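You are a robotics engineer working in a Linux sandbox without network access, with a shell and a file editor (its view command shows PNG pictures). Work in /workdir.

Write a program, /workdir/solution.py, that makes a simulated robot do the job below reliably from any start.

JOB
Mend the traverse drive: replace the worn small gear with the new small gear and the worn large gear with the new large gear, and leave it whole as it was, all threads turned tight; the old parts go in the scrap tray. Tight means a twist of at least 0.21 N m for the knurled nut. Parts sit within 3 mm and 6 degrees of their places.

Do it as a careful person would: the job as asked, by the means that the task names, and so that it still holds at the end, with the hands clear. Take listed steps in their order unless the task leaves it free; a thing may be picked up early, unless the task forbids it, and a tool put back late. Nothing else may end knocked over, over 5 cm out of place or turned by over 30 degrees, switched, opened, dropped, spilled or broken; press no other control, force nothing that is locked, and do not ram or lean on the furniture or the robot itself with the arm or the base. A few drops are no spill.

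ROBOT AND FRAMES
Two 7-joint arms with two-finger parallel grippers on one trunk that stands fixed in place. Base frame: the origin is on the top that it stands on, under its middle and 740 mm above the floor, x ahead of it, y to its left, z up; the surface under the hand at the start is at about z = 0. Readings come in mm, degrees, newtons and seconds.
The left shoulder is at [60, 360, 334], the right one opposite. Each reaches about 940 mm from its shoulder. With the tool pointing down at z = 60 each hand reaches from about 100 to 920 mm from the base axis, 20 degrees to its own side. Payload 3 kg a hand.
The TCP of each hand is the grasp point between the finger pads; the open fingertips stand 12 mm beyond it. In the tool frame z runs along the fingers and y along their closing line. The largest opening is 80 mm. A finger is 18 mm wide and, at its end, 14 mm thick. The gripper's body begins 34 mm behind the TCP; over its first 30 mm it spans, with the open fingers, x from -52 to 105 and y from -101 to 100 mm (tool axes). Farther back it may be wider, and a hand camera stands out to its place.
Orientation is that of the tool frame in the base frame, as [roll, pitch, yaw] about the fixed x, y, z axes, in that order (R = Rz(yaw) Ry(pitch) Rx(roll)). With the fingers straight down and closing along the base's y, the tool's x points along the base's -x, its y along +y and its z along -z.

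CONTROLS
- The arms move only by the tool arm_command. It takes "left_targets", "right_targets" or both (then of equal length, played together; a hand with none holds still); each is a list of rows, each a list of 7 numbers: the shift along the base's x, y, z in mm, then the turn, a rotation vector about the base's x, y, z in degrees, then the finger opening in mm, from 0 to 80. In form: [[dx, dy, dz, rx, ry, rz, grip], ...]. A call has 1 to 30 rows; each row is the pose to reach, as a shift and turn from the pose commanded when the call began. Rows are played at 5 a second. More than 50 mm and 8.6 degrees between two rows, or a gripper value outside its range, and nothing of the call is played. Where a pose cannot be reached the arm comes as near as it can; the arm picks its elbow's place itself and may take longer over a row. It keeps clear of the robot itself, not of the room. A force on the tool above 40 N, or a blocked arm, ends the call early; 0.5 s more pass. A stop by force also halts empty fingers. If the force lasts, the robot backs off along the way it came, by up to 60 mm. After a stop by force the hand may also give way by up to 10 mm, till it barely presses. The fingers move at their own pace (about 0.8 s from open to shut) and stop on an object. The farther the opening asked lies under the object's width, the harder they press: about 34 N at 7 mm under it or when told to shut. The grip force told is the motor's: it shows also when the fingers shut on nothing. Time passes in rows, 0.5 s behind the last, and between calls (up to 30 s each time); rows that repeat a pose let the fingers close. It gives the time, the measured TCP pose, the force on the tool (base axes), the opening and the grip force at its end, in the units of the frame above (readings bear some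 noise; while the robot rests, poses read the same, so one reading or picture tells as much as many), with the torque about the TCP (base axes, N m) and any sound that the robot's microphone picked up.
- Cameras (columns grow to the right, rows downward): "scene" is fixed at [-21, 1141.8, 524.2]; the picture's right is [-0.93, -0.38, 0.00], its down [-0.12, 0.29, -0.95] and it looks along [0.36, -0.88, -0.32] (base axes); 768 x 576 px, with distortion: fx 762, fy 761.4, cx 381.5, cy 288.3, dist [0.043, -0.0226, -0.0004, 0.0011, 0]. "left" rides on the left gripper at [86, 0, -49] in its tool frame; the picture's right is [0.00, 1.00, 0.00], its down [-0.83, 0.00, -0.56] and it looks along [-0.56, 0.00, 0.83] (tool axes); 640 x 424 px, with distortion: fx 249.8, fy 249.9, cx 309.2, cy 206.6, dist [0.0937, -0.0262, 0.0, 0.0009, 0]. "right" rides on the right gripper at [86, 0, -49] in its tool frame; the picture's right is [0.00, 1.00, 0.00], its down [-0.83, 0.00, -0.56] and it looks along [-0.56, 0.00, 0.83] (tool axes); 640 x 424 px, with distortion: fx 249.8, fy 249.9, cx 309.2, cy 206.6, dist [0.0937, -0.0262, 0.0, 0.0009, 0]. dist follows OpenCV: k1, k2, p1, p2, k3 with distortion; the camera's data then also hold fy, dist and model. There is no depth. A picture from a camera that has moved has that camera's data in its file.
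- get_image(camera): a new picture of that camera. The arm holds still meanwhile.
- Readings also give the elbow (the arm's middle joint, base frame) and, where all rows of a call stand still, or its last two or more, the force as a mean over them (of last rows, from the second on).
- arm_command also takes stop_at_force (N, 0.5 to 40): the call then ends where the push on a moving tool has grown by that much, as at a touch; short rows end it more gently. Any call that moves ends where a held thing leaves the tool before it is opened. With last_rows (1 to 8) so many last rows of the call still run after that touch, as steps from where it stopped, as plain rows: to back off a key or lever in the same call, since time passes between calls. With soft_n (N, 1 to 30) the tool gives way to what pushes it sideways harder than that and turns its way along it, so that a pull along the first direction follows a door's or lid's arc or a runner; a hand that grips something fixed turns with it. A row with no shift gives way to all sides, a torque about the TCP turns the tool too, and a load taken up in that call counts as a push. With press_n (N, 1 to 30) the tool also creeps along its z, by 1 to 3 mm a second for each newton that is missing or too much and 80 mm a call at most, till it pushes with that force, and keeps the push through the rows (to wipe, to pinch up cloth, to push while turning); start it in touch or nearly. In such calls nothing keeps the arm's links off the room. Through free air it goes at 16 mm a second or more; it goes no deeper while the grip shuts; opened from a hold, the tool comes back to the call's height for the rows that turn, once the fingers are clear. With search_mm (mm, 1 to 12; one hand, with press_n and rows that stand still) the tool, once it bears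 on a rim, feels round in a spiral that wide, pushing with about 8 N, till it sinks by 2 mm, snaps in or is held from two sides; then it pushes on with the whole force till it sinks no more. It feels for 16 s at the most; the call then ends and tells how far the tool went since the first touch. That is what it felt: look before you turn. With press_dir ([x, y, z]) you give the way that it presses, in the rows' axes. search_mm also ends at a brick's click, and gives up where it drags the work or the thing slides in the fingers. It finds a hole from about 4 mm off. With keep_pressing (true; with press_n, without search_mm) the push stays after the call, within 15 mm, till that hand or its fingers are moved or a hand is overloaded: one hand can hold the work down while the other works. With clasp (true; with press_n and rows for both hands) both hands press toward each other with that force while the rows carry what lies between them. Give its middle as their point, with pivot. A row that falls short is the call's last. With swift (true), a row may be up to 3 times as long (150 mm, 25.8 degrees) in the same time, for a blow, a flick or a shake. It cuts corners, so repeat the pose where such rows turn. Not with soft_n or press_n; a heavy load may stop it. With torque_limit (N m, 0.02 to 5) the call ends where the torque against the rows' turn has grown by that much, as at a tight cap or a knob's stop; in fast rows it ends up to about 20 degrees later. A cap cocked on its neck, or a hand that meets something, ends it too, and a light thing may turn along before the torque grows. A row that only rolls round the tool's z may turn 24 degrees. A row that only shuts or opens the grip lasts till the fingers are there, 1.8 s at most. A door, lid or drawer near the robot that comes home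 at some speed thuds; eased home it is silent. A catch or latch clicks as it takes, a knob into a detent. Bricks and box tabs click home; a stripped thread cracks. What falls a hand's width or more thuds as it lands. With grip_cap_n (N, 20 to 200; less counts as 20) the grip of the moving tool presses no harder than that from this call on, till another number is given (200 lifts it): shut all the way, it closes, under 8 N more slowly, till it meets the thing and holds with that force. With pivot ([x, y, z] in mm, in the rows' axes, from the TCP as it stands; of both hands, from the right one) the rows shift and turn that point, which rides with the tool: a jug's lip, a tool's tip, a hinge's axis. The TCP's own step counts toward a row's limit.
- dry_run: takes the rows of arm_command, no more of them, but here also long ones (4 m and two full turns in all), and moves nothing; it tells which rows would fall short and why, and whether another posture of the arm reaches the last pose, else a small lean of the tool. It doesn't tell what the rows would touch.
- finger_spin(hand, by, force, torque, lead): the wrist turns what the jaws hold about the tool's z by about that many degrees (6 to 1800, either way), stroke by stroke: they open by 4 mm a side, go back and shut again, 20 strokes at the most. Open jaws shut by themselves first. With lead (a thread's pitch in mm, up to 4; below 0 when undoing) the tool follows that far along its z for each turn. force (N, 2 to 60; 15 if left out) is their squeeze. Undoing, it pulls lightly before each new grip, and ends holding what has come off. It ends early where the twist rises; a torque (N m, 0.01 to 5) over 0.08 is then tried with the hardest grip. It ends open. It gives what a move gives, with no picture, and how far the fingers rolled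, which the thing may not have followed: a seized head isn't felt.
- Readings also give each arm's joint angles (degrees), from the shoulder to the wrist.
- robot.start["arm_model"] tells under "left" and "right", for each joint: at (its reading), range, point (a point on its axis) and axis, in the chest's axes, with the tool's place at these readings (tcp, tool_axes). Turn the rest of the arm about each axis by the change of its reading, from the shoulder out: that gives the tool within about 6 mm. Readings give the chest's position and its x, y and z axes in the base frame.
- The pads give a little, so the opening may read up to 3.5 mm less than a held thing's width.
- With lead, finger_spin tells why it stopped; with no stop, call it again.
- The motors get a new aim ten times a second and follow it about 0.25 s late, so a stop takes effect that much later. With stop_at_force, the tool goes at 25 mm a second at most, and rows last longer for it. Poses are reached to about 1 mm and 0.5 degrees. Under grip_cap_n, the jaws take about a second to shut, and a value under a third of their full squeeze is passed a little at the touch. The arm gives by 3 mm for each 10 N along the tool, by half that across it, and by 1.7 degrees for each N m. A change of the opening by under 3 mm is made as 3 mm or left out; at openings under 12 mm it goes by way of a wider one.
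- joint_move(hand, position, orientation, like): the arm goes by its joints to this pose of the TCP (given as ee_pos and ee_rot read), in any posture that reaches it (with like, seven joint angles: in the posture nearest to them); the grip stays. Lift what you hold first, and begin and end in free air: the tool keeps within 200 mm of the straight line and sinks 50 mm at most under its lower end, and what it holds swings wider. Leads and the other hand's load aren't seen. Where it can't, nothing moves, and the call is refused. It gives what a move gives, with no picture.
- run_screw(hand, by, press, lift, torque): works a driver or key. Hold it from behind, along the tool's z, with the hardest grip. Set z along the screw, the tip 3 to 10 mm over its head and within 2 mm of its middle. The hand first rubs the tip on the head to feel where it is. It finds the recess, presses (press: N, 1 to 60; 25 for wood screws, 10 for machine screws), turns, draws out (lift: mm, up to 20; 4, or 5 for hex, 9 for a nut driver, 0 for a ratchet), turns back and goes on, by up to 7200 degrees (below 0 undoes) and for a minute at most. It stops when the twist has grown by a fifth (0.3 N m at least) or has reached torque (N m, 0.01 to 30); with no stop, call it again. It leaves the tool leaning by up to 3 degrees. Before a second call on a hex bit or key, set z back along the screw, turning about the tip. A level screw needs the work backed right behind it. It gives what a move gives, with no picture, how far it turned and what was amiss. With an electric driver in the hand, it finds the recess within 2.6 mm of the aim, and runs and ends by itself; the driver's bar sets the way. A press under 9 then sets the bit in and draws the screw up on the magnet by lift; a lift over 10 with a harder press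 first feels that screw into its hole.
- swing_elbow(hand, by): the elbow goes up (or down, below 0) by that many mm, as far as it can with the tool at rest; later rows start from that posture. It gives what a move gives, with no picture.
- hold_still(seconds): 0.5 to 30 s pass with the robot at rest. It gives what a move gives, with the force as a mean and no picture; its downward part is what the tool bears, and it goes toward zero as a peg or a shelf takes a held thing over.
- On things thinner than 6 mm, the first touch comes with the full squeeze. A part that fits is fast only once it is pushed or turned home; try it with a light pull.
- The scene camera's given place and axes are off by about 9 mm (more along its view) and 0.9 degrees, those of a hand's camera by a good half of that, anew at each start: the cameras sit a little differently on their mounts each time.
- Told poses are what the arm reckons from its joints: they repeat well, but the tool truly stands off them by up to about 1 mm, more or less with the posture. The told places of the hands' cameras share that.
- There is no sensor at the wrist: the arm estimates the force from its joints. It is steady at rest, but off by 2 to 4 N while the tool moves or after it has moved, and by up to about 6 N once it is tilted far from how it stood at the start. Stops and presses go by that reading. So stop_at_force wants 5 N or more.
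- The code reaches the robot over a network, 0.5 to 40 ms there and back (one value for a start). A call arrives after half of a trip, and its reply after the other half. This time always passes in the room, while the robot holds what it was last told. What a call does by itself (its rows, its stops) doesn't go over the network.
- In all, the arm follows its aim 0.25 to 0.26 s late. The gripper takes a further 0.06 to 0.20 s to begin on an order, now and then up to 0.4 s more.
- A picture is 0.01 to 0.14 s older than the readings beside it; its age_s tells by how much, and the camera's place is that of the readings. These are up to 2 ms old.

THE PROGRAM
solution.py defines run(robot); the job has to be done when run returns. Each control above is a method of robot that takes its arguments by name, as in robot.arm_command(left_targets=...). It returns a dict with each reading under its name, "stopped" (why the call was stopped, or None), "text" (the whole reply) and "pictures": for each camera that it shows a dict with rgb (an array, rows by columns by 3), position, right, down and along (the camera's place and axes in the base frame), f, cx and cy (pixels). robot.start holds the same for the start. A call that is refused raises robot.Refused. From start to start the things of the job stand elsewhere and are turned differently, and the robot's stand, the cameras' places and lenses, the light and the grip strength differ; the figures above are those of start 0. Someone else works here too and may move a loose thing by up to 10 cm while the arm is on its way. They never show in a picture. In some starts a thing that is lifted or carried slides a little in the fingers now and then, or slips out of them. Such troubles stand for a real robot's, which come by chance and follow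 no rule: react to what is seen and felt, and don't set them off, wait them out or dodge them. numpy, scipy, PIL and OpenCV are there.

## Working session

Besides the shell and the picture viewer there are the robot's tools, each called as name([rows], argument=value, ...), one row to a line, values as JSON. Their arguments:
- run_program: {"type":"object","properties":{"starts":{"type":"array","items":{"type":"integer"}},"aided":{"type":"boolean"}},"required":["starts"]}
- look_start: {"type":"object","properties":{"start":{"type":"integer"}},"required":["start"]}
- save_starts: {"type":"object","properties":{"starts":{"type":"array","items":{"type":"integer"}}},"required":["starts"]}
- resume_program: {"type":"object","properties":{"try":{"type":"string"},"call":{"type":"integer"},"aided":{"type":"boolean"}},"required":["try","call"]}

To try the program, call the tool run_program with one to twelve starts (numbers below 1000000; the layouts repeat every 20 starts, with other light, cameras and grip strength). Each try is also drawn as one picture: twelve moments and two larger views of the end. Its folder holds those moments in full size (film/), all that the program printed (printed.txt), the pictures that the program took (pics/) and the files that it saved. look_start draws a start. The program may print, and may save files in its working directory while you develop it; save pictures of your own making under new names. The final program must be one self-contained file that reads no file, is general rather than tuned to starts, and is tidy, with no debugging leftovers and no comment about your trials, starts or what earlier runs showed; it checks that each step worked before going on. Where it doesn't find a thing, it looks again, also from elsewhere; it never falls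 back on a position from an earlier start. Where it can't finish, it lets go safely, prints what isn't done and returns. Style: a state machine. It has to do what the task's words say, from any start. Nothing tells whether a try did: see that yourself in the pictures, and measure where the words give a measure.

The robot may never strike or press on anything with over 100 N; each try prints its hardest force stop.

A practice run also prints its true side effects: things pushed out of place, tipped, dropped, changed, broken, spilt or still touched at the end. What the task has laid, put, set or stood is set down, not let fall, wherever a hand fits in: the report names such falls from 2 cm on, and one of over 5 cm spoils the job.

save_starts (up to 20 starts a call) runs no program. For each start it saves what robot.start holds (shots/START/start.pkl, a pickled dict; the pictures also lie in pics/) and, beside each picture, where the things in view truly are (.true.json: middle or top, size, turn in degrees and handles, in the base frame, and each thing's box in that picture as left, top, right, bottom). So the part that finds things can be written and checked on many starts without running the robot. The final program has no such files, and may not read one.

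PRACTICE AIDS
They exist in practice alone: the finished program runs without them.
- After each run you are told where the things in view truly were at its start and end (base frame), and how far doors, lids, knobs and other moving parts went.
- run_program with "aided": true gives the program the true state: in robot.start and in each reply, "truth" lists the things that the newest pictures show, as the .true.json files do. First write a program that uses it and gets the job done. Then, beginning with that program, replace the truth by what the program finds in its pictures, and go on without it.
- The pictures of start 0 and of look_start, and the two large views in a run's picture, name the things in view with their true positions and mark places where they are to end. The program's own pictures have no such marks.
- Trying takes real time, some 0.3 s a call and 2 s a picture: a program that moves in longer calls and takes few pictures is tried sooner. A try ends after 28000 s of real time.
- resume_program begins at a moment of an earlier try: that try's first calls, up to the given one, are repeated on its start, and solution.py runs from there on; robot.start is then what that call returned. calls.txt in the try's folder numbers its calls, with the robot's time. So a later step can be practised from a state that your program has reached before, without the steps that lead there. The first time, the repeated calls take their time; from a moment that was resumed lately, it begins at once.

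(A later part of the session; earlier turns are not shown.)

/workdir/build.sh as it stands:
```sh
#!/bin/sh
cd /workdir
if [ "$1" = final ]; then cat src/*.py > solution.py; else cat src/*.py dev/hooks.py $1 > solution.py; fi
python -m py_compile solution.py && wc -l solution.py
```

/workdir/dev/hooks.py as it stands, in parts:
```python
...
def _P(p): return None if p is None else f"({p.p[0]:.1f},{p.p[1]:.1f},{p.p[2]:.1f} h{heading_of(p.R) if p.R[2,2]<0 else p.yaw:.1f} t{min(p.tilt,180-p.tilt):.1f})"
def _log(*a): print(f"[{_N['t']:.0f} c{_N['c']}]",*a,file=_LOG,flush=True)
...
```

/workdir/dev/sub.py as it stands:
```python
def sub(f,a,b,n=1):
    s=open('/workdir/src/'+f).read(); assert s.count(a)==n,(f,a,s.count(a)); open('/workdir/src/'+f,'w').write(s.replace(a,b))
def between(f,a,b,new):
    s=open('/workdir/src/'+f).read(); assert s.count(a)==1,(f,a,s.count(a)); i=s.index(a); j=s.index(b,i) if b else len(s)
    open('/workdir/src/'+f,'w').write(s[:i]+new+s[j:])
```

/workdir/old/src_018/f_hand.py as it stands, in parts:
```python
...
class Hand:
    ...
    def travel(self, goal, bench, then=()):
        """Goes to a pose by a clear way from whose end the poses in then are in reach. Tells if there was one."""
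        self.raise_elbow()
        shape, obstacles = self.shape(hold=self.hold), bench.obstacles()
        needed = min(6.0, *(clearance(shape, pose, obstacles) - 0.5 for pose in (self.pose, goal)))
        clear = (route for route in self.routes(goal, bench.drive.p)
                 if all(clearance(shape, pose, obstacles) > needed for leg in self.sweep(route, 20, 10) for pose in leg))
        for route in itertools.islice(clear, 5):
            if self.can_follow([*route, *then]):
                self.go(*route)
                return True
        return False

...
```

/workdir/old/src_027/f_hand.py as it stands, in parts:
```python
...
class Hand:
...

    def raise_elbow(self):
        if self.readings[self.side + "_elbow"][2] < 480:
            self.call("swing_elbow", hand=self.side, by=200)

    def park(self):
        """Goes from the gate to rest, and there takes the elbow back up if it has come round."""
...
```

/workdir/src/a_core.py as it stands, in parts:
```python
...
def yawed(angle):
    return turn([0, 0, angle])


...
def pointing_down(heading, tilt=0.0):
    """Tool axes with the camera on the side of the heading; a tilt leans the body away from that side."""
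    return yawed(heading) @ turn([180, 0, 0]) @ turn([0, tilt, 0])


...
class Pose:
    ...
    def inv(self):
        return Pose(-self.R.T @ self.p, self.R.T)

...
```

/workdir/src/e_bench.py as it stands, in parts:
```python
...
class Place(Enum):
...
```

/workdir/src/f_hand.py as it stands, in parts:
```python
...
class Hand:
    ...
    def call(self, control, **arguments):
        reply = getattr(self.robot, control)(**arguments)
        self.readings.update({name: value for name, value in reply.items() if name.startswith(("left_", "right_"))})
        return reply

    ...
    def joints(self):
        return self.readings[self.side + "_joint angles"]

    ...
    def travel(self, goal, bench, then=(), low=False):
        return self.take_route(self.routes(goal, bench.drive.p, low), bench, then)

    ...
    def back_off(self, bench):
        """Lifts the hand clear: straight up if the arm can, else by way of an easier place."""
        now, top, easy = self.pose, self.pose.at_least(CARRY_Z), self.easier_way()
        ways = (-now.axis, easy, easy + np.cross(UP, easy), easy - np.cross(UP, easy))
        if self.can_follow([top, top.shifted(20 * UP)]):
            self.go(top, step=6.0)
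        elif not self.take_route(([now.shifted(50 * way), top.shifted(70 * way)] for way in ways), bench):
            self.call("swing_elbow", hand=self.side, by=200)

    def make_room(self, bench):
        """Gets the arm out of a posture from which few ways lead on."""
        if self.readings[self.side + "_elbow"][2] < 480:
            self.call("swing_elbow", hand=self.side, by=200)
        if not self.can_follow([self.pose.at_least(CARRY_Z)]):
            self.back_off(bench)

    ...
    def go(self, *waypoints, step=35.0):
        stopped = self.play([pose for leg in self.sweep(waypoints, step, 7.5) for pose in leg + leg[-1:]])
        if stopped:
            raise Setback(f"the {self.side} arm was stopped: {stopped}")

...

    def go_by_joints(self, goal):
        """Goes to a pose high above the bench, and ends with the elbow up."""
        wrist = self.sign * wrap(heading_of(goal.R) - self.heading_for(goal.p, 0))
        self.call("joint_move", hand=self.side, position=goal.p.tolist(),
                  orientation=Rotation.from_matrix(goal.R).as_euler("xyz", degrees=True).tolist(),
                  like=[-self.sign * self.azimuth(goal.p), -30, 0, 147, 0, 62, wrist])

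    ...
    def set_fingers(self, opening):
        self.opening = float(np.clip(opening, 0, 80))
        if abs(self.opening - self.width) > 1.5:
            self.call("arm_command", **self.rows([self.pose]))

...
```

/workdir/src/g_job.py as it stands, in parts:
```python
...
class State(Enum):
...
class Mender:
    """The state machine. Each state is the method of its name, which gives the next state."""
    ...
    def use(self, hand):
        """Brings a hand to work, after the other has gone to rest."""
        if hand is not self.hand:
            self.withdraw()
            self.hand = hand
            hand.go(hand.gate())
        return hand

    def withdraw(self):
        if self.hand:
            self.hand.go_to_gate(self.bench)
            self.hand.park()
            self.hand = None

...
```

```bash
cd /workdir && sed -n '/STATE UNSCREW/,$p' runs/028_start143/log.txt | cut -c1-230
```

```text
[77 c55] STATE UNSCREW nut at the far end
[94 c57]    arm_co l 27  (410.1,400.1,335.9 h179.9 t0.3) F [0.2, -0.4, 0.2] w 80.1 q [-37, -39, 27, 151, 19, 66, -23]
[96 c58]    arm_co l 11  (229.6,700.1,334.8 h200.3 t0.2) F [0.5, -2.3, 0.4] w 80.1 q [-62, -30, -1, 148, 0, 61, -42]
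[97 c59]    swing_ l 0 {'by': 200} (229.6,700.1,334.8 h200.3 t0.2) F [0.4, -2.2, 0.7] w 80.1 q [-62, -30, -1, 148, 0, 61, -42] left hand out of reach, approached as far as the arm can: row 1
[100 c60]    arm_co r 11  (410.5,-399.7,335.5 h180.0 t0.2) F [0.1, -1.2, -0.9] w 80.1 q [-37, -40, 27, 151, 19, 66, -22]
[101 c61]    arm_co r 1  (410.5,-399.8,335.4 h179.9 t0.2) F [0.1, -1.1, -1.0] w 35.0 q [-37, -40, 27, 151, 19, 66, -22]
[105 c63]    arm_co r 17  (329.1,99.7,109.7 h239.8 t0.1) F [-0.4, -0.4, -2.9] w 35.0 q [-70, -29, 131, 128, 36, 37, -25]
[105 c64]   dry short right hand would fall short: row 5, 6, 7 (row 5: the arm is stretched; short by 101.0 mm and 4.0 degrees; no clear posture reaches the last pose from here)
[105 c64] TEST at False (329.1,99.7,109.7 h239.8 t0.1)
[105 c64] TEST room (329.1,99.7,109.7 h239.8 t0.1)
[110 c66]    arm_co r 17  (410.5,-400.2,336.0 h180.1 t0.0) F [-3.0, 0.4, -0.4] w 35.0 q [-34, -39, 25, 151, 17, 66, -21]
[113 c67]    arm_co r 11  (229.6,-699.7,334.6 h160.3 t0.1) F [-0.8, -0.6, -0.8] w 35.0 q [-60, -29, -3, 147, -1, 62, -42]
[114 c68]    swing_ r 0 {'by': 200} (229.8,-699.5,334.6 h160.3 t0.1) F [-0.8, -0.6, -0.7] w 35.0 q [-60, -29, -3, 147, -1, 62, -42] right hand out of reach, approached as far as the arm can: row 1
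[114 c68] TEST withdrawn
[117 c69]    arm_co r 11  (410.3,-399.5,334.5 h179.7 t0.2) F [-1.4, -0.3, 0.1] w 35.0 q [-35, -39, 26, 151, 17, 66, -21]
[121 c71]    arm_co r 17  (330.0,99.2,109.6 h-90.0 t0.1) F [-0.7, -2.0, -1.4] w 35.0 q [8, 29, 49, 128, -38, 37, -4]
[124 c73]    arm_co r 10  (256.1,259.0,55.0 h269.8 t14.9) F [-1.3, -1.5, -0.9] w 35.0 q [29, 71, 63, 84, -63, 81, 13]
[124 c73] TEST at True (256.1,259.0,55.0 h269.8 t14.9)
[126 c74]    swing_ r 0 {'by': 200} (255.7,259.3,55.7 h269.8 t14.9) F [-3.3, 0.1, -0.9] w 35.0 q [43, 55, 38, 86, -38, 67, 4] right hand out of reach, approached as far as the arm can: row 1
[126 c75] TEST room (255.7,259.3,55.7 h269.8 t14.9)
[127 c76]    swing_ r 0 {'by': 200} (256.0,259.0,55.3 h269.8 t14.9) F [-2.7, -0.5, -1.4] w 35.0 q [43, 55, 38, 86, -38, 67, 4] right hand out of reach, approached as far as the arm can: row 1
[133 c79]    arm_co r 25  (409.9,-400.0,335.6 h179.9 t0.1) F [-1.3, 0.6, -0.2] w 35.0 q [-109, 77, 124, 146, -54, 97, 42]
[136 c80]    arm_co r 11  (229.6,-699.6,335.0 h160.3 t0.1) F [-1.9, -0.7, 0.2] w 35.0 q [-155, 87, 121, 140, -62, 107, 10]
[137 c81]    swing_ r 0 {'by': 200} (229.7,-699.7,334.6 h160.3 t0.2) F [-2.8, -1.1, 0.3] w 35.0 q [-163, 75, 121, 142, -56, 96, 4] right hand out of reach, approached as far as the arm can: row 1
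[143 c82]    joint_ r 0 {'position': [230.0, -700.0, 335.0], 'orientation': [180.0, 0.0, 160.00000000000003], 'like': [-63.43494882292201, -30, 0, 147, 0, 62, -43.434948822922024]} (229.9,-700.1,335.1 h160.0 t0.1) F [-1.5, -0.4, -
[143 c82] TEST withdrawn
[146 c83]    arm_co l 12  (410.3,399.0,335.1 h179.9 t0.1) F [-1.1, 1.5, -0.2] w 80.1 q [-36, -39, 27, 151, 18, 66, -22]
[148 c84]    arm_co l 1  (410.2,399.1,335.1 h179.9 t0.1) F [-1.3, 1.2, -0.4] w 34.5 q [-36, -39, 27, 151, 18, 66, -22]
[152 c86]    arm_co l 17  (330.0,-99.3,109.7 h119.9 t0.2) F [-1.4, 0.5, 1.2] w 34.5 q [-70, -29, 131, 128, 37, 36, -26]
[152 c86] TEST at False (330.0,-99.3,109.7 h119.9 t0.2)
[152 c86] TEST room (330.0,-99.3,109.7 h119.9 t0.2)
[156 c88]    arm_co l 17  (410.0,399.7,335.2 h180.0 t0.2) F [-0.8, 0.1, 0.2] w 34.5 q [-37, -40, 28, 151, 19, 66, -23]
[159 c89]    arm_co l 12  (229.5,700.1,335.3 h200.2 t0.2) F [-0.8, -0.3, 0.7] w 34.5 q [-62, -29, 0, 147, 0, 62, -42]
[160 c90]    swing_ l 0 {'by': 200} (229.7,699.9,335.3 h200.1 t0.2) F [-0.6, -0.4, 0.8] w 34.5 q [-62, -29, 0, 147, 0, 62, -42] left hand out of reach, approached as far as the arm can: row 1
[160 c90] TEST withdrawn
[163 c91]    arm_co r 11  (410.1,-399.8,334.6 h180.0 t0.3) F [-1.2, -4.1, -0.1] w 35.0 q [-35, -39, 26, 151, 18, 66, -22]
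[168 c92]    arm_co r 25  (462.1,237.1,335.0 h239.7 t13.6) F [1.2, -1.5, -1.3] w 35.0 q [43, 60, 45, 27, -38, 112, 4] right hand out of reach, approached as far as the arm can: row 21 (row 21: the arm is stretched; short by 26.0 m
[168 c92] TEST setback the right arm fell short
[169 c93]    arm_co r 5  (462.2,237.0,335.3 h239.7 t13.5) F [1.2, -2.0, -1.0] w 35.0 q [43, 60, 46, 28, -38, 111, 4] right hand out of reach, approached as far as the arm can: row 1 (row 1: the arm is stretched; short by 32.0 mm a
[169 c93] TEST setback the right arm fell short
[170 c94]    arm_co r 5  (462.3,237.1,335.1 h239.7 t13.6) F [0.6, -1.6, -1.1] w 35.0 q [45, 62, 45, 25, -39, 113, 3] right hand out of reach, approached as far as the arm can: row 1 (row 1: the arm is stretched; short by 32.0 mm a
[170 c94] TEST setback the right arm fell short
[171 c95]    arm_co r 5  (461.5,238.2,335.2 h239.7 t13.4) F [0.3, -0.8, -0.4] w 35.0 q [47, 62, 38, 22, -33, 113, 1] right hand out of reach, approached as far as the arm can: row 1 (row 1: the arm is stretched; short by 33.0 mm a
[171 c95] TEST setback the right arm fell short
[172 c96]    arm_co r 5  (461.9,238.4,335.2 h239.7 t13.4) F [-0.2, -1.1, 0.0] w 35.0 q [46, 60, 38, 25, -32, 111, 2] right hand out of reach, approached as far as the arm can: row 1 (row 1: the arm is stretched; short by 32.0 mm a
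[172 c96] TEST setback the right arm fell short
[173 c97]    arm_co r 5  (461.9,239.0,334.9 h239.7 t13.3) F [0.7, -1.4, 0.2] w 35.0 q [46, 60, 36, 26, -30, 111, 2] right hand out of reach, approached as far as the arm can: row 1 (row 1: the arm is stretched; short by 32.0 mm an
[173 c97] TEST setback the right arm fell short
[173 c97] TEST stuck (461.9,239.0,334.9 h239.7 t13.3) [46.6, 60.0, 36.5, 26.6, -30.8, 111.2, 2.6]
[174 c98]    swing_ r 0 {'by': 200} (461.9,238.6,335.0 h239.7 t13.4) F [0.2, -1.5, 0.9] w 35.0 q [46, 58, 35, 28, -29, 110, 2] right hand out of reach, approached as far as the arm can: row 1
[179 c100]    arm_co r 20  (409.7,-400.0,335.2 h180.0 t0.2) F [0.2, -0.8, -1.3] w 35.0 q [-13, -35, 6, 151, 4, 63, -10]
[182 c101]    arm_co r 11  (230.0,-699.8,334.5 h160.2 t0.2) F [-1.3, 0.2, -0.5] w 35.0 q [-38, -32, -23, 147, -13, 63, -32]
[183 c102]    swing_ r 0 {'by': 200} (230.2,-699.8,334.7 h159.8 t0.1) F [-1.9, 0.2, -0.8] w 35.0 q [-48, -30, -13, 147, -7, 62, -36] right hand out of reach, approached as far as the arm can: row 1
[183 c102] TEST withdrawn
[185 c103]    arm_co r 11  (410.2,-398.6,334.8 h180.2 t0.2) F [-1.9, -0.9, 0.3] w 35.0 q [-22, -36, 14, 151, 9, 64, -15]
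[190 c104]    arm_co r 19  (440.0,199.4,335.2 h239.8 t13.3) F [-0.2, -2.3, -1.6] w 35.0 q [27, 42, 46, 65, -27, 96, 9]
[193 c105]    joint_ r 0 {'position': [410.0, -400.0, 335.0], 'orientation': [180.0, 0.0, 180.0], 'like': [-6.519801751656986, -30, 0, 147, 0, 62, -6.519801751656985]} (409.9,-399.9,335.3 h179.9 t0.0) F [0.5, -2.5, -1.3] w 35.0 q 
[193 c105] TEST joints (409.9,-399.9,335.3 h179.9 t0.0)
```

```bash
cd /workdir && cat > dev/x_stretch.py <<'EOF'

def _unscrew(self):
    b=self.bench
    for way in ([Pose([220,31,116],pointing_down(285)),Pose([256,226,116],pointing_down(270,10)),Pose([256,259,66],pointing_down(270,15)),Pose([520,341,66],pointing_down(240,13.5))],
                [Pose([220,31,116],pointing_down(285)),Pose([256,226,116],pointing_down(270,10)),Pose([256,259,71],pointing_down(270,15)),Pose([256,259,55],pointing_down(270,15))]):
        hand=self.use(self.hands[1]); hand.set_fingers(35)
        try:
            hand.travel(Pose([320,-40,90],pointing_down(180)),b); hand.go(Pose([320,-40,24],pointing_down(180))); hand.go(Pose([320,-40,116],pointing_down(180)))
            hand.go(*way)
        except Setback as e: _log('TEST setback',e)
        try:
            _log('TEST at',_P(hand.pose)); hand.make_room(b); _log('TEST room',_P(hand.pose)); self.withdraw(); _log('TEST withdrawn')
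        except Setback as e: _log('TEST setback',e)
    return State.DONE
Mender.unscrew=_unscrew
EOF
./build.sh dev/x_stretch.py
```

```text
1972 solution.py
```

run_program(starts=[143], aided=true)

```text
start 143: the program ran to its end; ended at 160 s after 83 calls; force stops 0; side effects: none; picture: runs/029_start143/film.png
truly, at the start (base frame, mm): brass pinion middle [220.0, 66.0, 30.0], turned -90.0 degrees; small gear middle [125.0, 217.0, 12.0], turned -50.0 degrees; shaft bridge middle [220.0, 20.0, 57.0], turned -90.0 degrees; knurled nut middle [220.0, 114.0, 59.0], turned -90.0 degrees; knurled nut middle [220.0, -74.0, 59.0], turned -90.0 degrees; worn small gear middle [220.0, 32.0, 30.0], turned -90.0 degrees; worn large gear middle [220.0, -15.0, 30.0], turned -90.0 degrees; scrap tray top [270.0, -320.0, 4.0], turned -90.0 degrees; spares board middle [384.0, 283.0, 12.0], turned -53.0 degrees; leaflet middle [489.0, -79.0, 133.0], turned -87.0 degrees
truly, at the end (base frame, mm): brass pinion middle [220.0, 66.0, 30.0], turned -90.0 degrees; small gear middle [125.0, 217.0, 12.0], turned -50.0 degrees; large gear middle [256.0, 260.0, 12.0], turned 73.0 degrees; shaft bridge middle [220.0, 20.0, 57.0], turned -90.0 degrees; knurled nut middle [220.0, 114.0, 59.0], turned -90.0 degrees; knurled nut middle [220.0, -74.0, 59.0], turned -90.0 degrees; worn small gear middle [220.0, 32.0, 30.0], turned -90.0 degrees; worn large gear middle [220.0, -15.0, 30.0], turned -90.0 degrees; scrap tray top [270.0, -320.0, 4.0], turned -90.0 degrees
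```

```bash
cd /workdir && sed -n '/STATE UNSCREW/,$p' runs/029_start143/log.txt | cut -c1-230
```

```text
[78 c55] STATE UNSCREW nut at the far end
[96 c57]    arm_co l 27  (410.5,399.9,334.7 h180.2 t0.2) F [0.1, -1.4, -0.2] w 80.1 q [-36, -39, 27, 151, 18, 66, -22]
[99 c58]    arm_co l 12  (229.5,700.1,335.2 h199.6 t0.3) F [-1.3, -0.9, 0.5] w 80.1 q [-63, -30, 0, 148, 0, 61, -43]
[100 c59]    swing_ l 0 {'by': 200} (229.4,700.2,335.0 h199.6 t0.4) F [-1.3, -0.9, 0.8] w 80.1 q [-63, -30, 0, 148, 0, 61, -43] left hand out of reach, approached as far as the arm can: row 1
[103 c60]    arm_co r 11  (409.9,-399.6,334.7 h180.0 t0.2) F [-0.5, -1.6, -1.5] w 80.1 q [-36, -40, 27, 151, 18, 66, -22]
[104 c61]    arm_co r 1  (409.9,-399.5,334.7 h180.0 t0.2) F [-0.5, -1.6, -1.5] w 35.0 q [-36, -40, 27, 151, 18, 66, -22]
[108 c63]    arm_co r 16  (320.4,-40.8,90.5 h180.0 t0.3) F [-1.4, -2.3, -0.2] w 35.0 q [-56, -22, 116, 150, 47, 27, 17]
[109 c64]    arm_co r 3  (320.1,-39.5,23.9 h180.0 t0.2) F [-0.4, -2.3, -0.4] w 35.0 q [-73, -32, 136, 145, 66, 23, 3]
[110 c65]    arm_co r 4  (320.4,-40.6,115.7 h180.0 t0.2) F [-1.7, -0.2, -0.9] w 35.0 q [-47, -17, 104, 152, 38, 28, 23]
[117 c66]    arm_co r 30  (251.7,205.1,115.9 h-88.2 t9.0) F [-1.5, -0.8, 1.0] w 35.0 q [-88, -31, 159, 109, 9, 49, -25] right hand out of reach, approached as far as the arm can: row 22 (row 22: the arm would meet the other arm; s
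[117 c66] TEST setback the right arm fell short
[117 c66] TEST at (251.7,205.1,115.9 h-88.2 t9.0)
[117 c66] TEST room (251.7,205.1,115.9 h-88.2 t9.0)
[121 c68]    arm_co r 20  (409.9,-400.8,335.5 h179.9 t0.1) F [-1.4, -1.1, -2.5] w 35.0 q [-130, 54, 132, 149, -37, 77, 26]
[124 c69]    arm_co r 11  (229.1,-699.5,334.5 h160.1 t0.1) F [-0.1, 0.1, 1.6] w 35.0 q [-160, 80, 121, 141, -58, 100, 7]
[125 c70]    swing_ r 0 {'by': 200} (229.5,-699.4,334.6 h160.1 t0.1) F [-1.2, -0.4, -0.1] w 35.0 q [-163, 74, 121, 142, -56, 95, 4] right hand out of reach, approached as far as the arm can: row 1
[130 c71]    joint_ r 0 {'position': [230.0, -700.0, 335.0], 'orientation': [180.0, 0.0, 160.00000000000003], 'like': [-63.43494882292201, -30, 0, 147, 0, 62, -43.434948822922024]} (229.8,-699.4,335.4 h159.9 t0.2) F [-2.7, 0.8, -0
[130 c71] TEST withdrawn
[133 c72]    arm_co r 11  (410.1,-400.0,334.5 h180.1 t0.3) F [-1.4, -0.1, -0.1] w 35.0 q [-36, -40, 27, 151, 18, 66, -22]
[137 c74]    arm_co r 16  (319.6,-40.6,90.4 h179.9 t0.0) F [-1.7, -1.5, -0.4] w 35.0 q [-57, -21, 116, 150, 46, 26, 18]
[138 c75]    arm_co r 3  (320.4,-39.8,23.6 h179.9 t0.0) F [-2.8, -2.3, -0.9] w 35.0 q [-74, -32, 137, 145, 65, 23, 4]
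[140 c76]    arm_co r 4  (320.3,-40.5,116.1 h179.9 t0.0) F [-1.1, -1.4, -2.1] w 35.0 q [-47, -17, 104, 152, 37, 28, 24]
[146 c77]    arm_co r 28  (251.4,204.5,116.3 h-87.9 t9.0) F [-2.0, 0.8, -0.5] w 35.0 q [-89, -30, 160, 109, 9, 49, -26] right hand out of reach, approached as far as the arm can: row 22 (row 22: the arm would meet the other arm; s
[146 c77] TEST setback the right arm fell short
[146 c77] TEST at (251.4,204.5,116.3 h-87.9 t9.0)
[146 c77] TEST room (251.4,204.5,116.3 h-87.9 t9.0)
[150 c79]    arm_co r 20  (410.2,-400.7,334.7 h179.9 t0.1) F [-0.4, -1.1, -0.9] w 35.0 q [-131, 53, 132, 149, -37, 76, 26]
[153 c80]    arm_co r 11  (229.6,-699.4,334.8 h159.8 t0.1) F [0.0, -1.8, 0.6] w 35.0 q [-160, 79, 121, 141, -58, 99, 7]
[154 c81]    swing_ r 0 {'by': 200} (229.7,-699.5,334.8 h159.8 t0.2) F [0.1, -1.9, 0.5] w 35.0 q [-163, 74, 121, 142, -56, 95, 4] right hand out of reach, approached as far as the arm can: row 1
[160 c82]    joint_ r 0 {'position': [230.0, -700.0, 335.0], 'orientation': [180.0, 0.0, 160.00000000000003], 'like': [-63.43494882292201, -30, 0, 147, 0, 62, -43.434948822922024]} (230.2,-700.6,335.0 h160.0 t0.1) F [-2.3, -1.2, 0
[160 c82] TEST withdrawn
```

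```bash
cd /workdir && sed -n '340,347p;394,401p;420,430p' runs/027_start143/calls.txt | cut -c1-120; cat > dev/x_stretch.py <<'EOF'

def run(robot):
    m=Mender(robot); b=m.bench
    P=lambda x,y,h,z=0: Pose([x,y,z],yawed(h))
    b.drive,b.tray,b.board,b.leaflet=P(220,20,0),P(271,-320,0),P(383,284,36.7),P(394,-85.5,3)
    for part,pose in zip(b.parts,(P(320,-120,0),P(320,120,0),P(540,260,-60),P(310,-288,0,4),P(322,-351,0,4),None,P(520,341,0))):
        part.place,part.pose=(Place.LOOSE,pose) if pose else (Place.MOUNTED,None)
    hand=m.hand=m.hands[1]; hand.opening=35.0
    if hand.width<25:
        hand.opening=12.0; part=b.new[1]; hand.part,hand.grip,part.place=part,part.kind.grip,Place.HELD
        hand.grasped=hand.hold=hand.pose.inv()*Pose(hand.pose.p-[0,0,25.6])
        hand.make_room(b); _log('TEST room',_P(hand.pose))
        _log('TEST',hand.travel(Pose([320,-40,60],pointing_down(240,15)),b,low=True))
    else:
        m.withdraw(); _log('TEST withdrawn')
EOF
./build.sh dev/x_stretch.py
```

```text
340 829.7 s arm_command
341 830.8 s arm_command
342 831.8 s arm_command
343 834.0 s arm_command
344 834.0 s get_image
345 834.6 s get_image
346 836.6 s dry_run
347 836.7 s dry_run
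394 858.4 s arm_command
395 859.1 s arm_command
396 861.5 s arm_command
397 861.5 s get_image
398 861.9 s dry_run
399 864.1 s arm_command
400 865.7 s hold_still
401 866.8 s arm_command
420 891.3 s hold_still
421 892.0 s arm_command
422 893.5 s hold_still
423 894.3 s arm_command
424 895.8 s hold_still
425 897.0 s arm_command
426 898.5 s hold_still
427 899.7 s arm_command
428 900.8 s arm_command
1972 solution.py
```

resume_program(try="027_start143", call=345, aided=true)

```text
start 143: the program ran to its end; ended at 841 s after 7 calls; force stops 0; side effects: td wheel is still touched; picture: runs/030_start143/film.png
truly, at the start (base frame, mm): brass pinion middle [220.0, 66.0, 30.0], turned -90.0 degrees; small gear middle [125.0, 217.0, 12.0], turned -50.0 degrees; shaft bridge middle [220.0, 20.0, 57.0], turned -90.0 degrees; knurled nut middle [220.0, 114.0, 59.0], turned -90.0 degrees; knurled nut middle [220.0, -74.0, 59.0], turned -90.0 degrees; worn small gear middle [220.0, 32.0, 30.0], turned -90.0 degrees; worn large gear middle [220.0, -15.0, 30.0], turned -90.0 degrees; scrap tray top [270.0, -320.0, 4.0], turned -90.0 degrees; spares board middle [384.0, 283.0, 12.0], turned -53.0 degrees; leaflet middle [489.0, -79.0, 133.0], turned -87.0 degrees
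truly, at the end (base frame, mm): brass pinion middle [220.0, 66.0, 30.0], turned -90.0 degrees; small gear middle [220.0, 32.0, 30.0], turned -52.0 degrees; large gear middle [316.0, -45.0, 49.0], turned 36.0 degrees; knurled nut middle [319.0, 120.0, 8.0], turned -96.0 degrees; knurled nut middle [319.0, -121.0, 8.0], turned -73.0 degrees; worn small gear middle [309.0, -288.0, 16.0], turned -107.0 degrees; worn large gear middle [322.0, -352.0, 16.0], turned -83.0 degrees; scrap tray top [270.0, -320.0, 4.0], turned -90.0 degrees; leaflet middle [489.0, -79.0, 133.0], turned -87.0 degrees; scrap tray middle [270.0, -320.0, 18.0], turned -90.0 degrees; spares board middle [384.0, 283.0, 12.0], turned -53.0 degrees
```

resume_program(try="027_start143", call=397, aided=true)

```text
start 143: the program ran to its end; ended at 882 s after 11 calls; force stops 0; side effects: none; picture: runs/031_start143/film.png
truly, at the start (base frame, mm): brass pinion middle [220.0, 66.0, 30.0], turned -90.0 degrees; small gear middle [125.0, 217.0, 12.0], turned -50.0 degrees; shaft bridge middle [220.0, 20.0, 57.0], turned -90.0 degrees; knurled nut middle [220.0, 114.0, 59.0], turned -90.0 degrees; knurled nut middle [220.0, -74.0, 59.0], turned -90.0 degrees; worn small gear middle [220.0, 32.0, 30.0], turned -90.0 degrees; worn large gear middle [220.0, -15.0, 30.0], turned -90.0 degrees; scrap tray top [270.0, -320.0, 4.0], turned -90.0 degrees; spares board middle [384.0, 283.0, 12.0], turned -53.0 degrees; leaflet middle [489.0, -79.0, 133.0], turned -87.0 degrees
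truly, at the end (base frame, mm): brass pinion middle [220.0, 66.0, 30.0], turned -90.0 degrees; small gear middle [220.0, 32.0, 30.0], turned -52.0 degrees; shaft bridge middle [540.0, 260.0, 13.0], turned -150.0 degrees; knurled nut middle [319.0, 120.0, 8.0], turned -96.0 degrees; knurled nut middle [319.0, -121.0, 8.0], turned -73.0 degrees; worn small gear middle [309.0, -288.0, 16.0], turned -107.0 degrees; worn large gear middle [322.0, -352.0, 16.0], turned -83.0 degrees; scrap tray top [270.0, -320.0, 4.0], turned -90.0 degrees
```

resume_program(try="027_start143", call=420, aided=true)

```text
start 143: the program ran to its end; ended at 920 s after 7 calls; force stops 0; side effects: none; picture: runs/032_start143/film.png
truly, at the start (base frame, mm): brass pinion middle [220.0, 66.0, 30.0], turned -90.0 degrees; small gear middle [125.0, 217.0, 12.0], turned -50.0 degrees; shaft bridge middle [220.0, 20.0, 57.0], turned -90.0 degrees; knurled nut middle [220.0, 114.0, 59.0], turned -90.0 degrees; knurled nut middle [220.0, -74.0, 59.0], turned -90.0 degrees; worn small gear middle [220.0, 32.0, 30.0], turned -90.0 degrees; worn large gear middle [220.0, -15.0, 30.0], turned -90.0 degrees; scrap tray top [270.0, -320.0, 4.0], turned -90.0 degrees; spares board middle [384.0, 283.0, 12.0], turned -53.0 degrees; leaflet middle [489.0, -79.0, 133.0], turned -87.0 degrees
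truly, at the end (base frame, mm): brass pinion middle [220.0, 66.0, 30.0], turned -90.0 degrees; small gear middle [220.0, 32.0, 30.0], turned -52.0 degrees; large gear middle [520.0, 342.0, 12.0], turned 39.0 degrees; shaft bridge middle [540.0, 260.0, 13.0], turned -150.0 degrees; knurled nut middle [319.0, 120.0, 8.0], turned -96.0 degrees; knurled nut middle [319.0, -121.0, 8.0], turned -73.0 degrees; worn small gear middle [309.0, -288.0, 16.0], turned -107.0 degrees; worn large gear middle [322.0, -352.0, 16.0], turned -83.0 degrees; scrap tray top [270.0, -320.0, 4.0], turned -90.0 degrees
```

```bash
cd /workdir && for d in runs/03[0-2]*; do echo $d; cut -c1-230 $d/log.txt; done
```

```text
runs/030_start143
[0 c1]   dry short right hand would fall short: row 1 (row 1: the arm would meet the other arm; short by 22.0 mm and 0.0 degrees; another posture of the arm reaches the last pose)
[0 c2]   dry short right hand would fall short: row 1, 2 (row 1: the arm would meet the other arm; short by 22.0 mm and 0.0 degrees; another posture of the arm reaches the last po
[838 c4]    arm_co r 6  (255.7,240.6,167.5 h269.7 t15.2) F [-0.7, -2.9, 0.3] w 18.0 q [-78, -25, 149, 118, 35, 29, -43]
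[838 c4] TEST room (255.7,240.6,167.5 h269.7 t15.2)
[841 c6]    arm_co r 12  (319.9,-39.2,60.1 h240.3 t15.1) F [-0.5, -2.4, 0.8] w 18.0 q [-74, -26, 130, 141, 30, 40, -30]
[841 c6] TEST True
runs/031_start143
[864 c1]    swing_ r 0 {'by': 200} (520.5,341.8,71.4 h240.2 t13.2) F [-0.7, -1.8, 1.1] w 35.0 q [-114, -74, 160, 43, 23, 52, -11] right hand out of reach, approached as far as the arm can: row 1
[864 c3]   dry short right hand would fall short: row 2 (row 2: joint 3 at its end (1 is at the shoulder); short by 42.0 mm and 0.0 degrees; another posture of the arm reaches the l
[864 c4]   dry short right hand would fall short: row 3 (row 3: the arm is stretched; short by 39.0 mm and 0.0 degrees; another posture of the arm reaches the last pose)
[872 c6]    arm_co r 30  (410.5,-399.6,334.2 h180.1 t0.3) F [-0.2, -1.5, -1.1] w 35.0 q [-124, 59, 128, 148, -42, 81, 31]
[873 c7]    arm_co r 1  (410.3,-400.2,335.5 h179.8 t0.1) F [1.1, -1.7, -0.7] w 35.0 q [-124, 59, 129, 148, -42, 81, 31]
[875 c8]    arm_co r 11  (229.0,-700.1,335.1 h160.2 t0.4) F [-0.2, -1.5, -0.3] w 35.0 q [-160, 78, 121, 141, -58, 99, 6]
[876 c9]    swing_ r 0 {'by': 200} (229.5,-699.8,335.2 h160.3 t0.3) F [-0.7, -2.0, 0.2] w 35.0 q [-162, 76, 121, 141, -56, 97, 5] right hand out of reach, approached as far as the arm can: row 1
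[882 c10]    joint_ r 0 {'position': [230.0, -700.0, 335.0], 'orientation': [180.0, 0.0, 160.00000000000003], 'like': [-63.43494882292201, -30, 0, 147, 0, 62, -43.434948822922024]} (229.9,-700.1,334.7 h160.2 t0.1) F [0.2, -1.3, -0
[882 c10] TEST withdrawn
runs/032_start143
[904 c1]    swing_ r 0 {'by': 200} (305.1,-1083.6,329.0 h123.8 t12.6) F [1.6, -2.4, 0.4] w 35.0 q [-81, 64, 53, 27, -58, 103, -4] right hand out of reach, approached as far as the arm can: row 1
[910 c3]    arm_co r 23  (410.2,-399.5,335.7 h180.2 t0.1) F [-1.5, -2.3, 0.7] w 35.0 q [-133, 51, 134, 149, -34, 75, 24]
[913 c4]    arm_co r 12  (229.6,-700.0,334.5 h160.2 t0.4) F [-1.6, -1.0, -0.8] w 35.0 q [-160, 80, 121, 141, -58, 99, 6]
[914 c5]    swing_ r 0 {'by': 200} (230.2,-700.6,334.3 h160.2 t0.4) F [-1.5, -0.5, 0.6] w 35.0 q [-163, 75, 121, 142, -56, 95, 4] right hand out of reach, approached as far as the arm can: row 1
[920 c6]    joint_ r 0 {'position': [230.0, -700.0, 335.0], 'orientation': [180.0, 0.0, 160.00000000000003], 'like': [-63.43494882292201, -30, 0, 147, 0, 62, -43.434948822922024]} (229.9,-700.6,335.6 h160.0 t0.1) F [0.3, -1.2, -3.
[920 c6] TEST withdrawn
```

```bash
cd /workdir && cat > /tmp/e3.py <<'EOF'
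exec(open('/workdir/dev/sub.py').read())
sub('f_hand.py','self.call("swing_elbow", hand=self.side, by=200)','self.raise_elbow()',3)
sub('f_hand.py','''    def go_by_joints(self, goal):''','''    def raise_elbow(self):
        if self.joints[3] > 60:  # an arm that is nearly straight has no room to swing it
            self.call("swing_elbow", hand=self.side, by=200)

    def go_by_joints(self, goal):''')
EOF
python /tmp/e3.py && ./build.sh dev/x_stretch.py
```

```text
1976 solution.py
```

resume_program(try="027_start143", call=397, aided=true)

```text
start 143: the program ran to its end; ended at 874 s after 9 calls; force stops 0; side effects: none; picture: runs/033_start143/film.png
truly, at the start (base frame, mm): brass pinion middle [220.0, 66.0, 30.0], turned -90.0 degrees; small gear middle [125.0, 217.0, 12.0], turned -50.0 degrees; shaft bridge middle [220.0, 20.0, 57.0], turned -90.0 degrees; knurled nut middle [220.0, 114.0, 59.0], turned -90.0 degrees; knurled nut middle [220.0, -74.0, 59.0], turned -90.0 degrees; worn small gear middle [220.0, 32.0, 30.0], turned -90.0 degrees; worn large gear middle [220.0, -15.0, 30.0], turned -90.0 degrees; scrap tray top [270.0, -320.0, 4.0], turned -90.0 degrees; spares board middle [384.0, 283.0, 12.0], turned -53.0 degrees; leaflet middle [489.0, -79.0, 133.0], turned -87.0 degrees
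truly, at the end (base frame, mm): brass pinion middle [220.0, 66.0, 30.0], turned -90.0 degrees; small gear middle [220.0, 32.0, 30.0], turned -52.0 degrees; large gear middle [520.0, 342.0, 12.0], turned 39.0 degrees; shaft bridge middle [540.0, 260.0, 13.0], turned -150.0 degrees; knurled nut middle [319.0, 120.0, 8.0], turned -96.0 degrees; knurled nut middle [319.0, -121.0, 8.0], turned -73.0 degrees; worn small gear middle [309.0, -288.0, 16.0], turned -107.0 degrees; worn large gear middle [322.0, -352.0, 16.0], turned -83.0 degrees; scrap tray top [270.0, -320.0, 4.0], turned -90.0 degrees
```

resume_program(try="027_start143", call=420, aided=true)

```text
start 143: the program ran to its end; ended at 913 s after 5 calls; force stops 0; side effects: none; picture: runs/034_start143/film.png
truly, at the start (base frame, mm): brass pinion middle [220.0, 66.0, 30.0], turned -90.0 degrees; small gear middle [125.0, 217.0, 12.0], turned -50.0 degrees; shaft bridge middle [220.0, 20.0, 57.0], turned -90.0 degrees; knurled nut middle [220.0, 114.0, 59.0], turned -90.0 degrees; knurled nut middle [220.0, -74.0, 59.0], turned -90.0 degrees; worn small gear middle [220.0, 32.0, 30.0], turned -90.0 degrees; worn large gear middle [220.0, -15.0, 30.0], turned -90.0 degrees; scrap tray top [270.0, -320.0, 4.0], turned -90.0 degrees; spares board middle [384.0, 283.0, 12.0], turned -53.0 degrees; leaflet middle [489.0, -79.0, 133.0], turned -87.0 degrees
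truly, at the end (base frame, mm): brass pinion middle [220.0, 66.0, 30.0], turned -90.0 degrees; small gear middle [220.0, 32.0, 30.0], turned -52.0 degrees; large gear middle [520.0, 342.0, 12.0], turned 39.0 degrees; shaft bridge middle [540.0, 260.0, 13.0], turned -150.0 degrees; knurled nut middle [319.0, 120.0, 8.0], turned -96.0 degrees; knurled nut middle [319.0, -121.0, 8.0], turned -73.0 degrees; worn small gear middle [309.0, -288.0, 16.0], turned -107.0 degrees; worn large gear middle [322.0, -352.0, 16.0], turned -83.0 degrees; scrap tray top [270.0, -320.0, 4.0], turned -90.0 degrees
```

```bash
cd /workdir && for d in runs/03[3-4]*; do echo $d; cut -c1-230 $d/log.txt; done
```

```text
runs/033_start143
[0 c2]   dry short right hand would fall short: row 2 (row 2: the arm is stretched; short by 43.0 mm and 0.0 degrees; another posture of the arm reaches the last pose)
[0 c3]   dry short right hand would fall short: row 3 (row 3: the arm is stretched; short by 40.0 mm and 0.0 degrees; another posture of the arm reaches the last pose)
[870 c5]    arm_co r 30  (409.6,-400.3,335.0 h179.7 t0.3) F [-2.5, 0.4, -0.5] w 35.0 q [-43, -42, 32, 150, 22, 68, -26]
[870 c6]    arm_co r 1  (410.6,-399.4,334.9 h180.2 t0.3) F [-2.9, 0.3, -0.1] w 35.0 q [-43, -42, 32, 150, 22, 68, -26]
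[874 c7]    arm_co r 12  (229.2,-700.4,335.6 h159.9 t0.4) F [-1.7, -2.7, -0.7] w 35.0 q [-69, -30, 5, 147, 3, 62, -46]
[874 c8]    swing_ r 0 {'by': 200} (229.5,-700.0,335.6 h160.0 t0.4) F [-1.6, -2.8, -0.9] w 35.0 q [-69, -30, 5, 147, 3, 62, -46] right hand out of reach, approached as far as the arm can: row 1
[874 c8] TEST withdrawn
runs/034_start143
[909 c2]    arm_co r 23  (409.1,-399.5,335.1 h179.9 t0.2) F [-0.3, -2.4, -0.9] w 35.0 q [-65, -57, 49, 148, 40, 79, -42]
[912 c3]    arm_co r 11  (229.6,-700.3,335.0 h160.1 t0.2) F [0.2, -0.6, 1.2] w 35.0 q [-98, -35, 31, 147, 19, 65, -60]
[913 c4]    swing_ r 0 {'by': 200} (230.0,-700.2,335.0 h160.2 t0.2) F [-0.8, -1.2, 0.5] w 35.0 q [-71, -30, 7, 147, 4, 62, -47] right hand out of reach, approached as far as the arm can: row 1
[913 c4] TEST withdrawn
```

```bash
cd /workdir && ./build.sh && cp -r src old/src_035
```

```text
1961 solution.py
```

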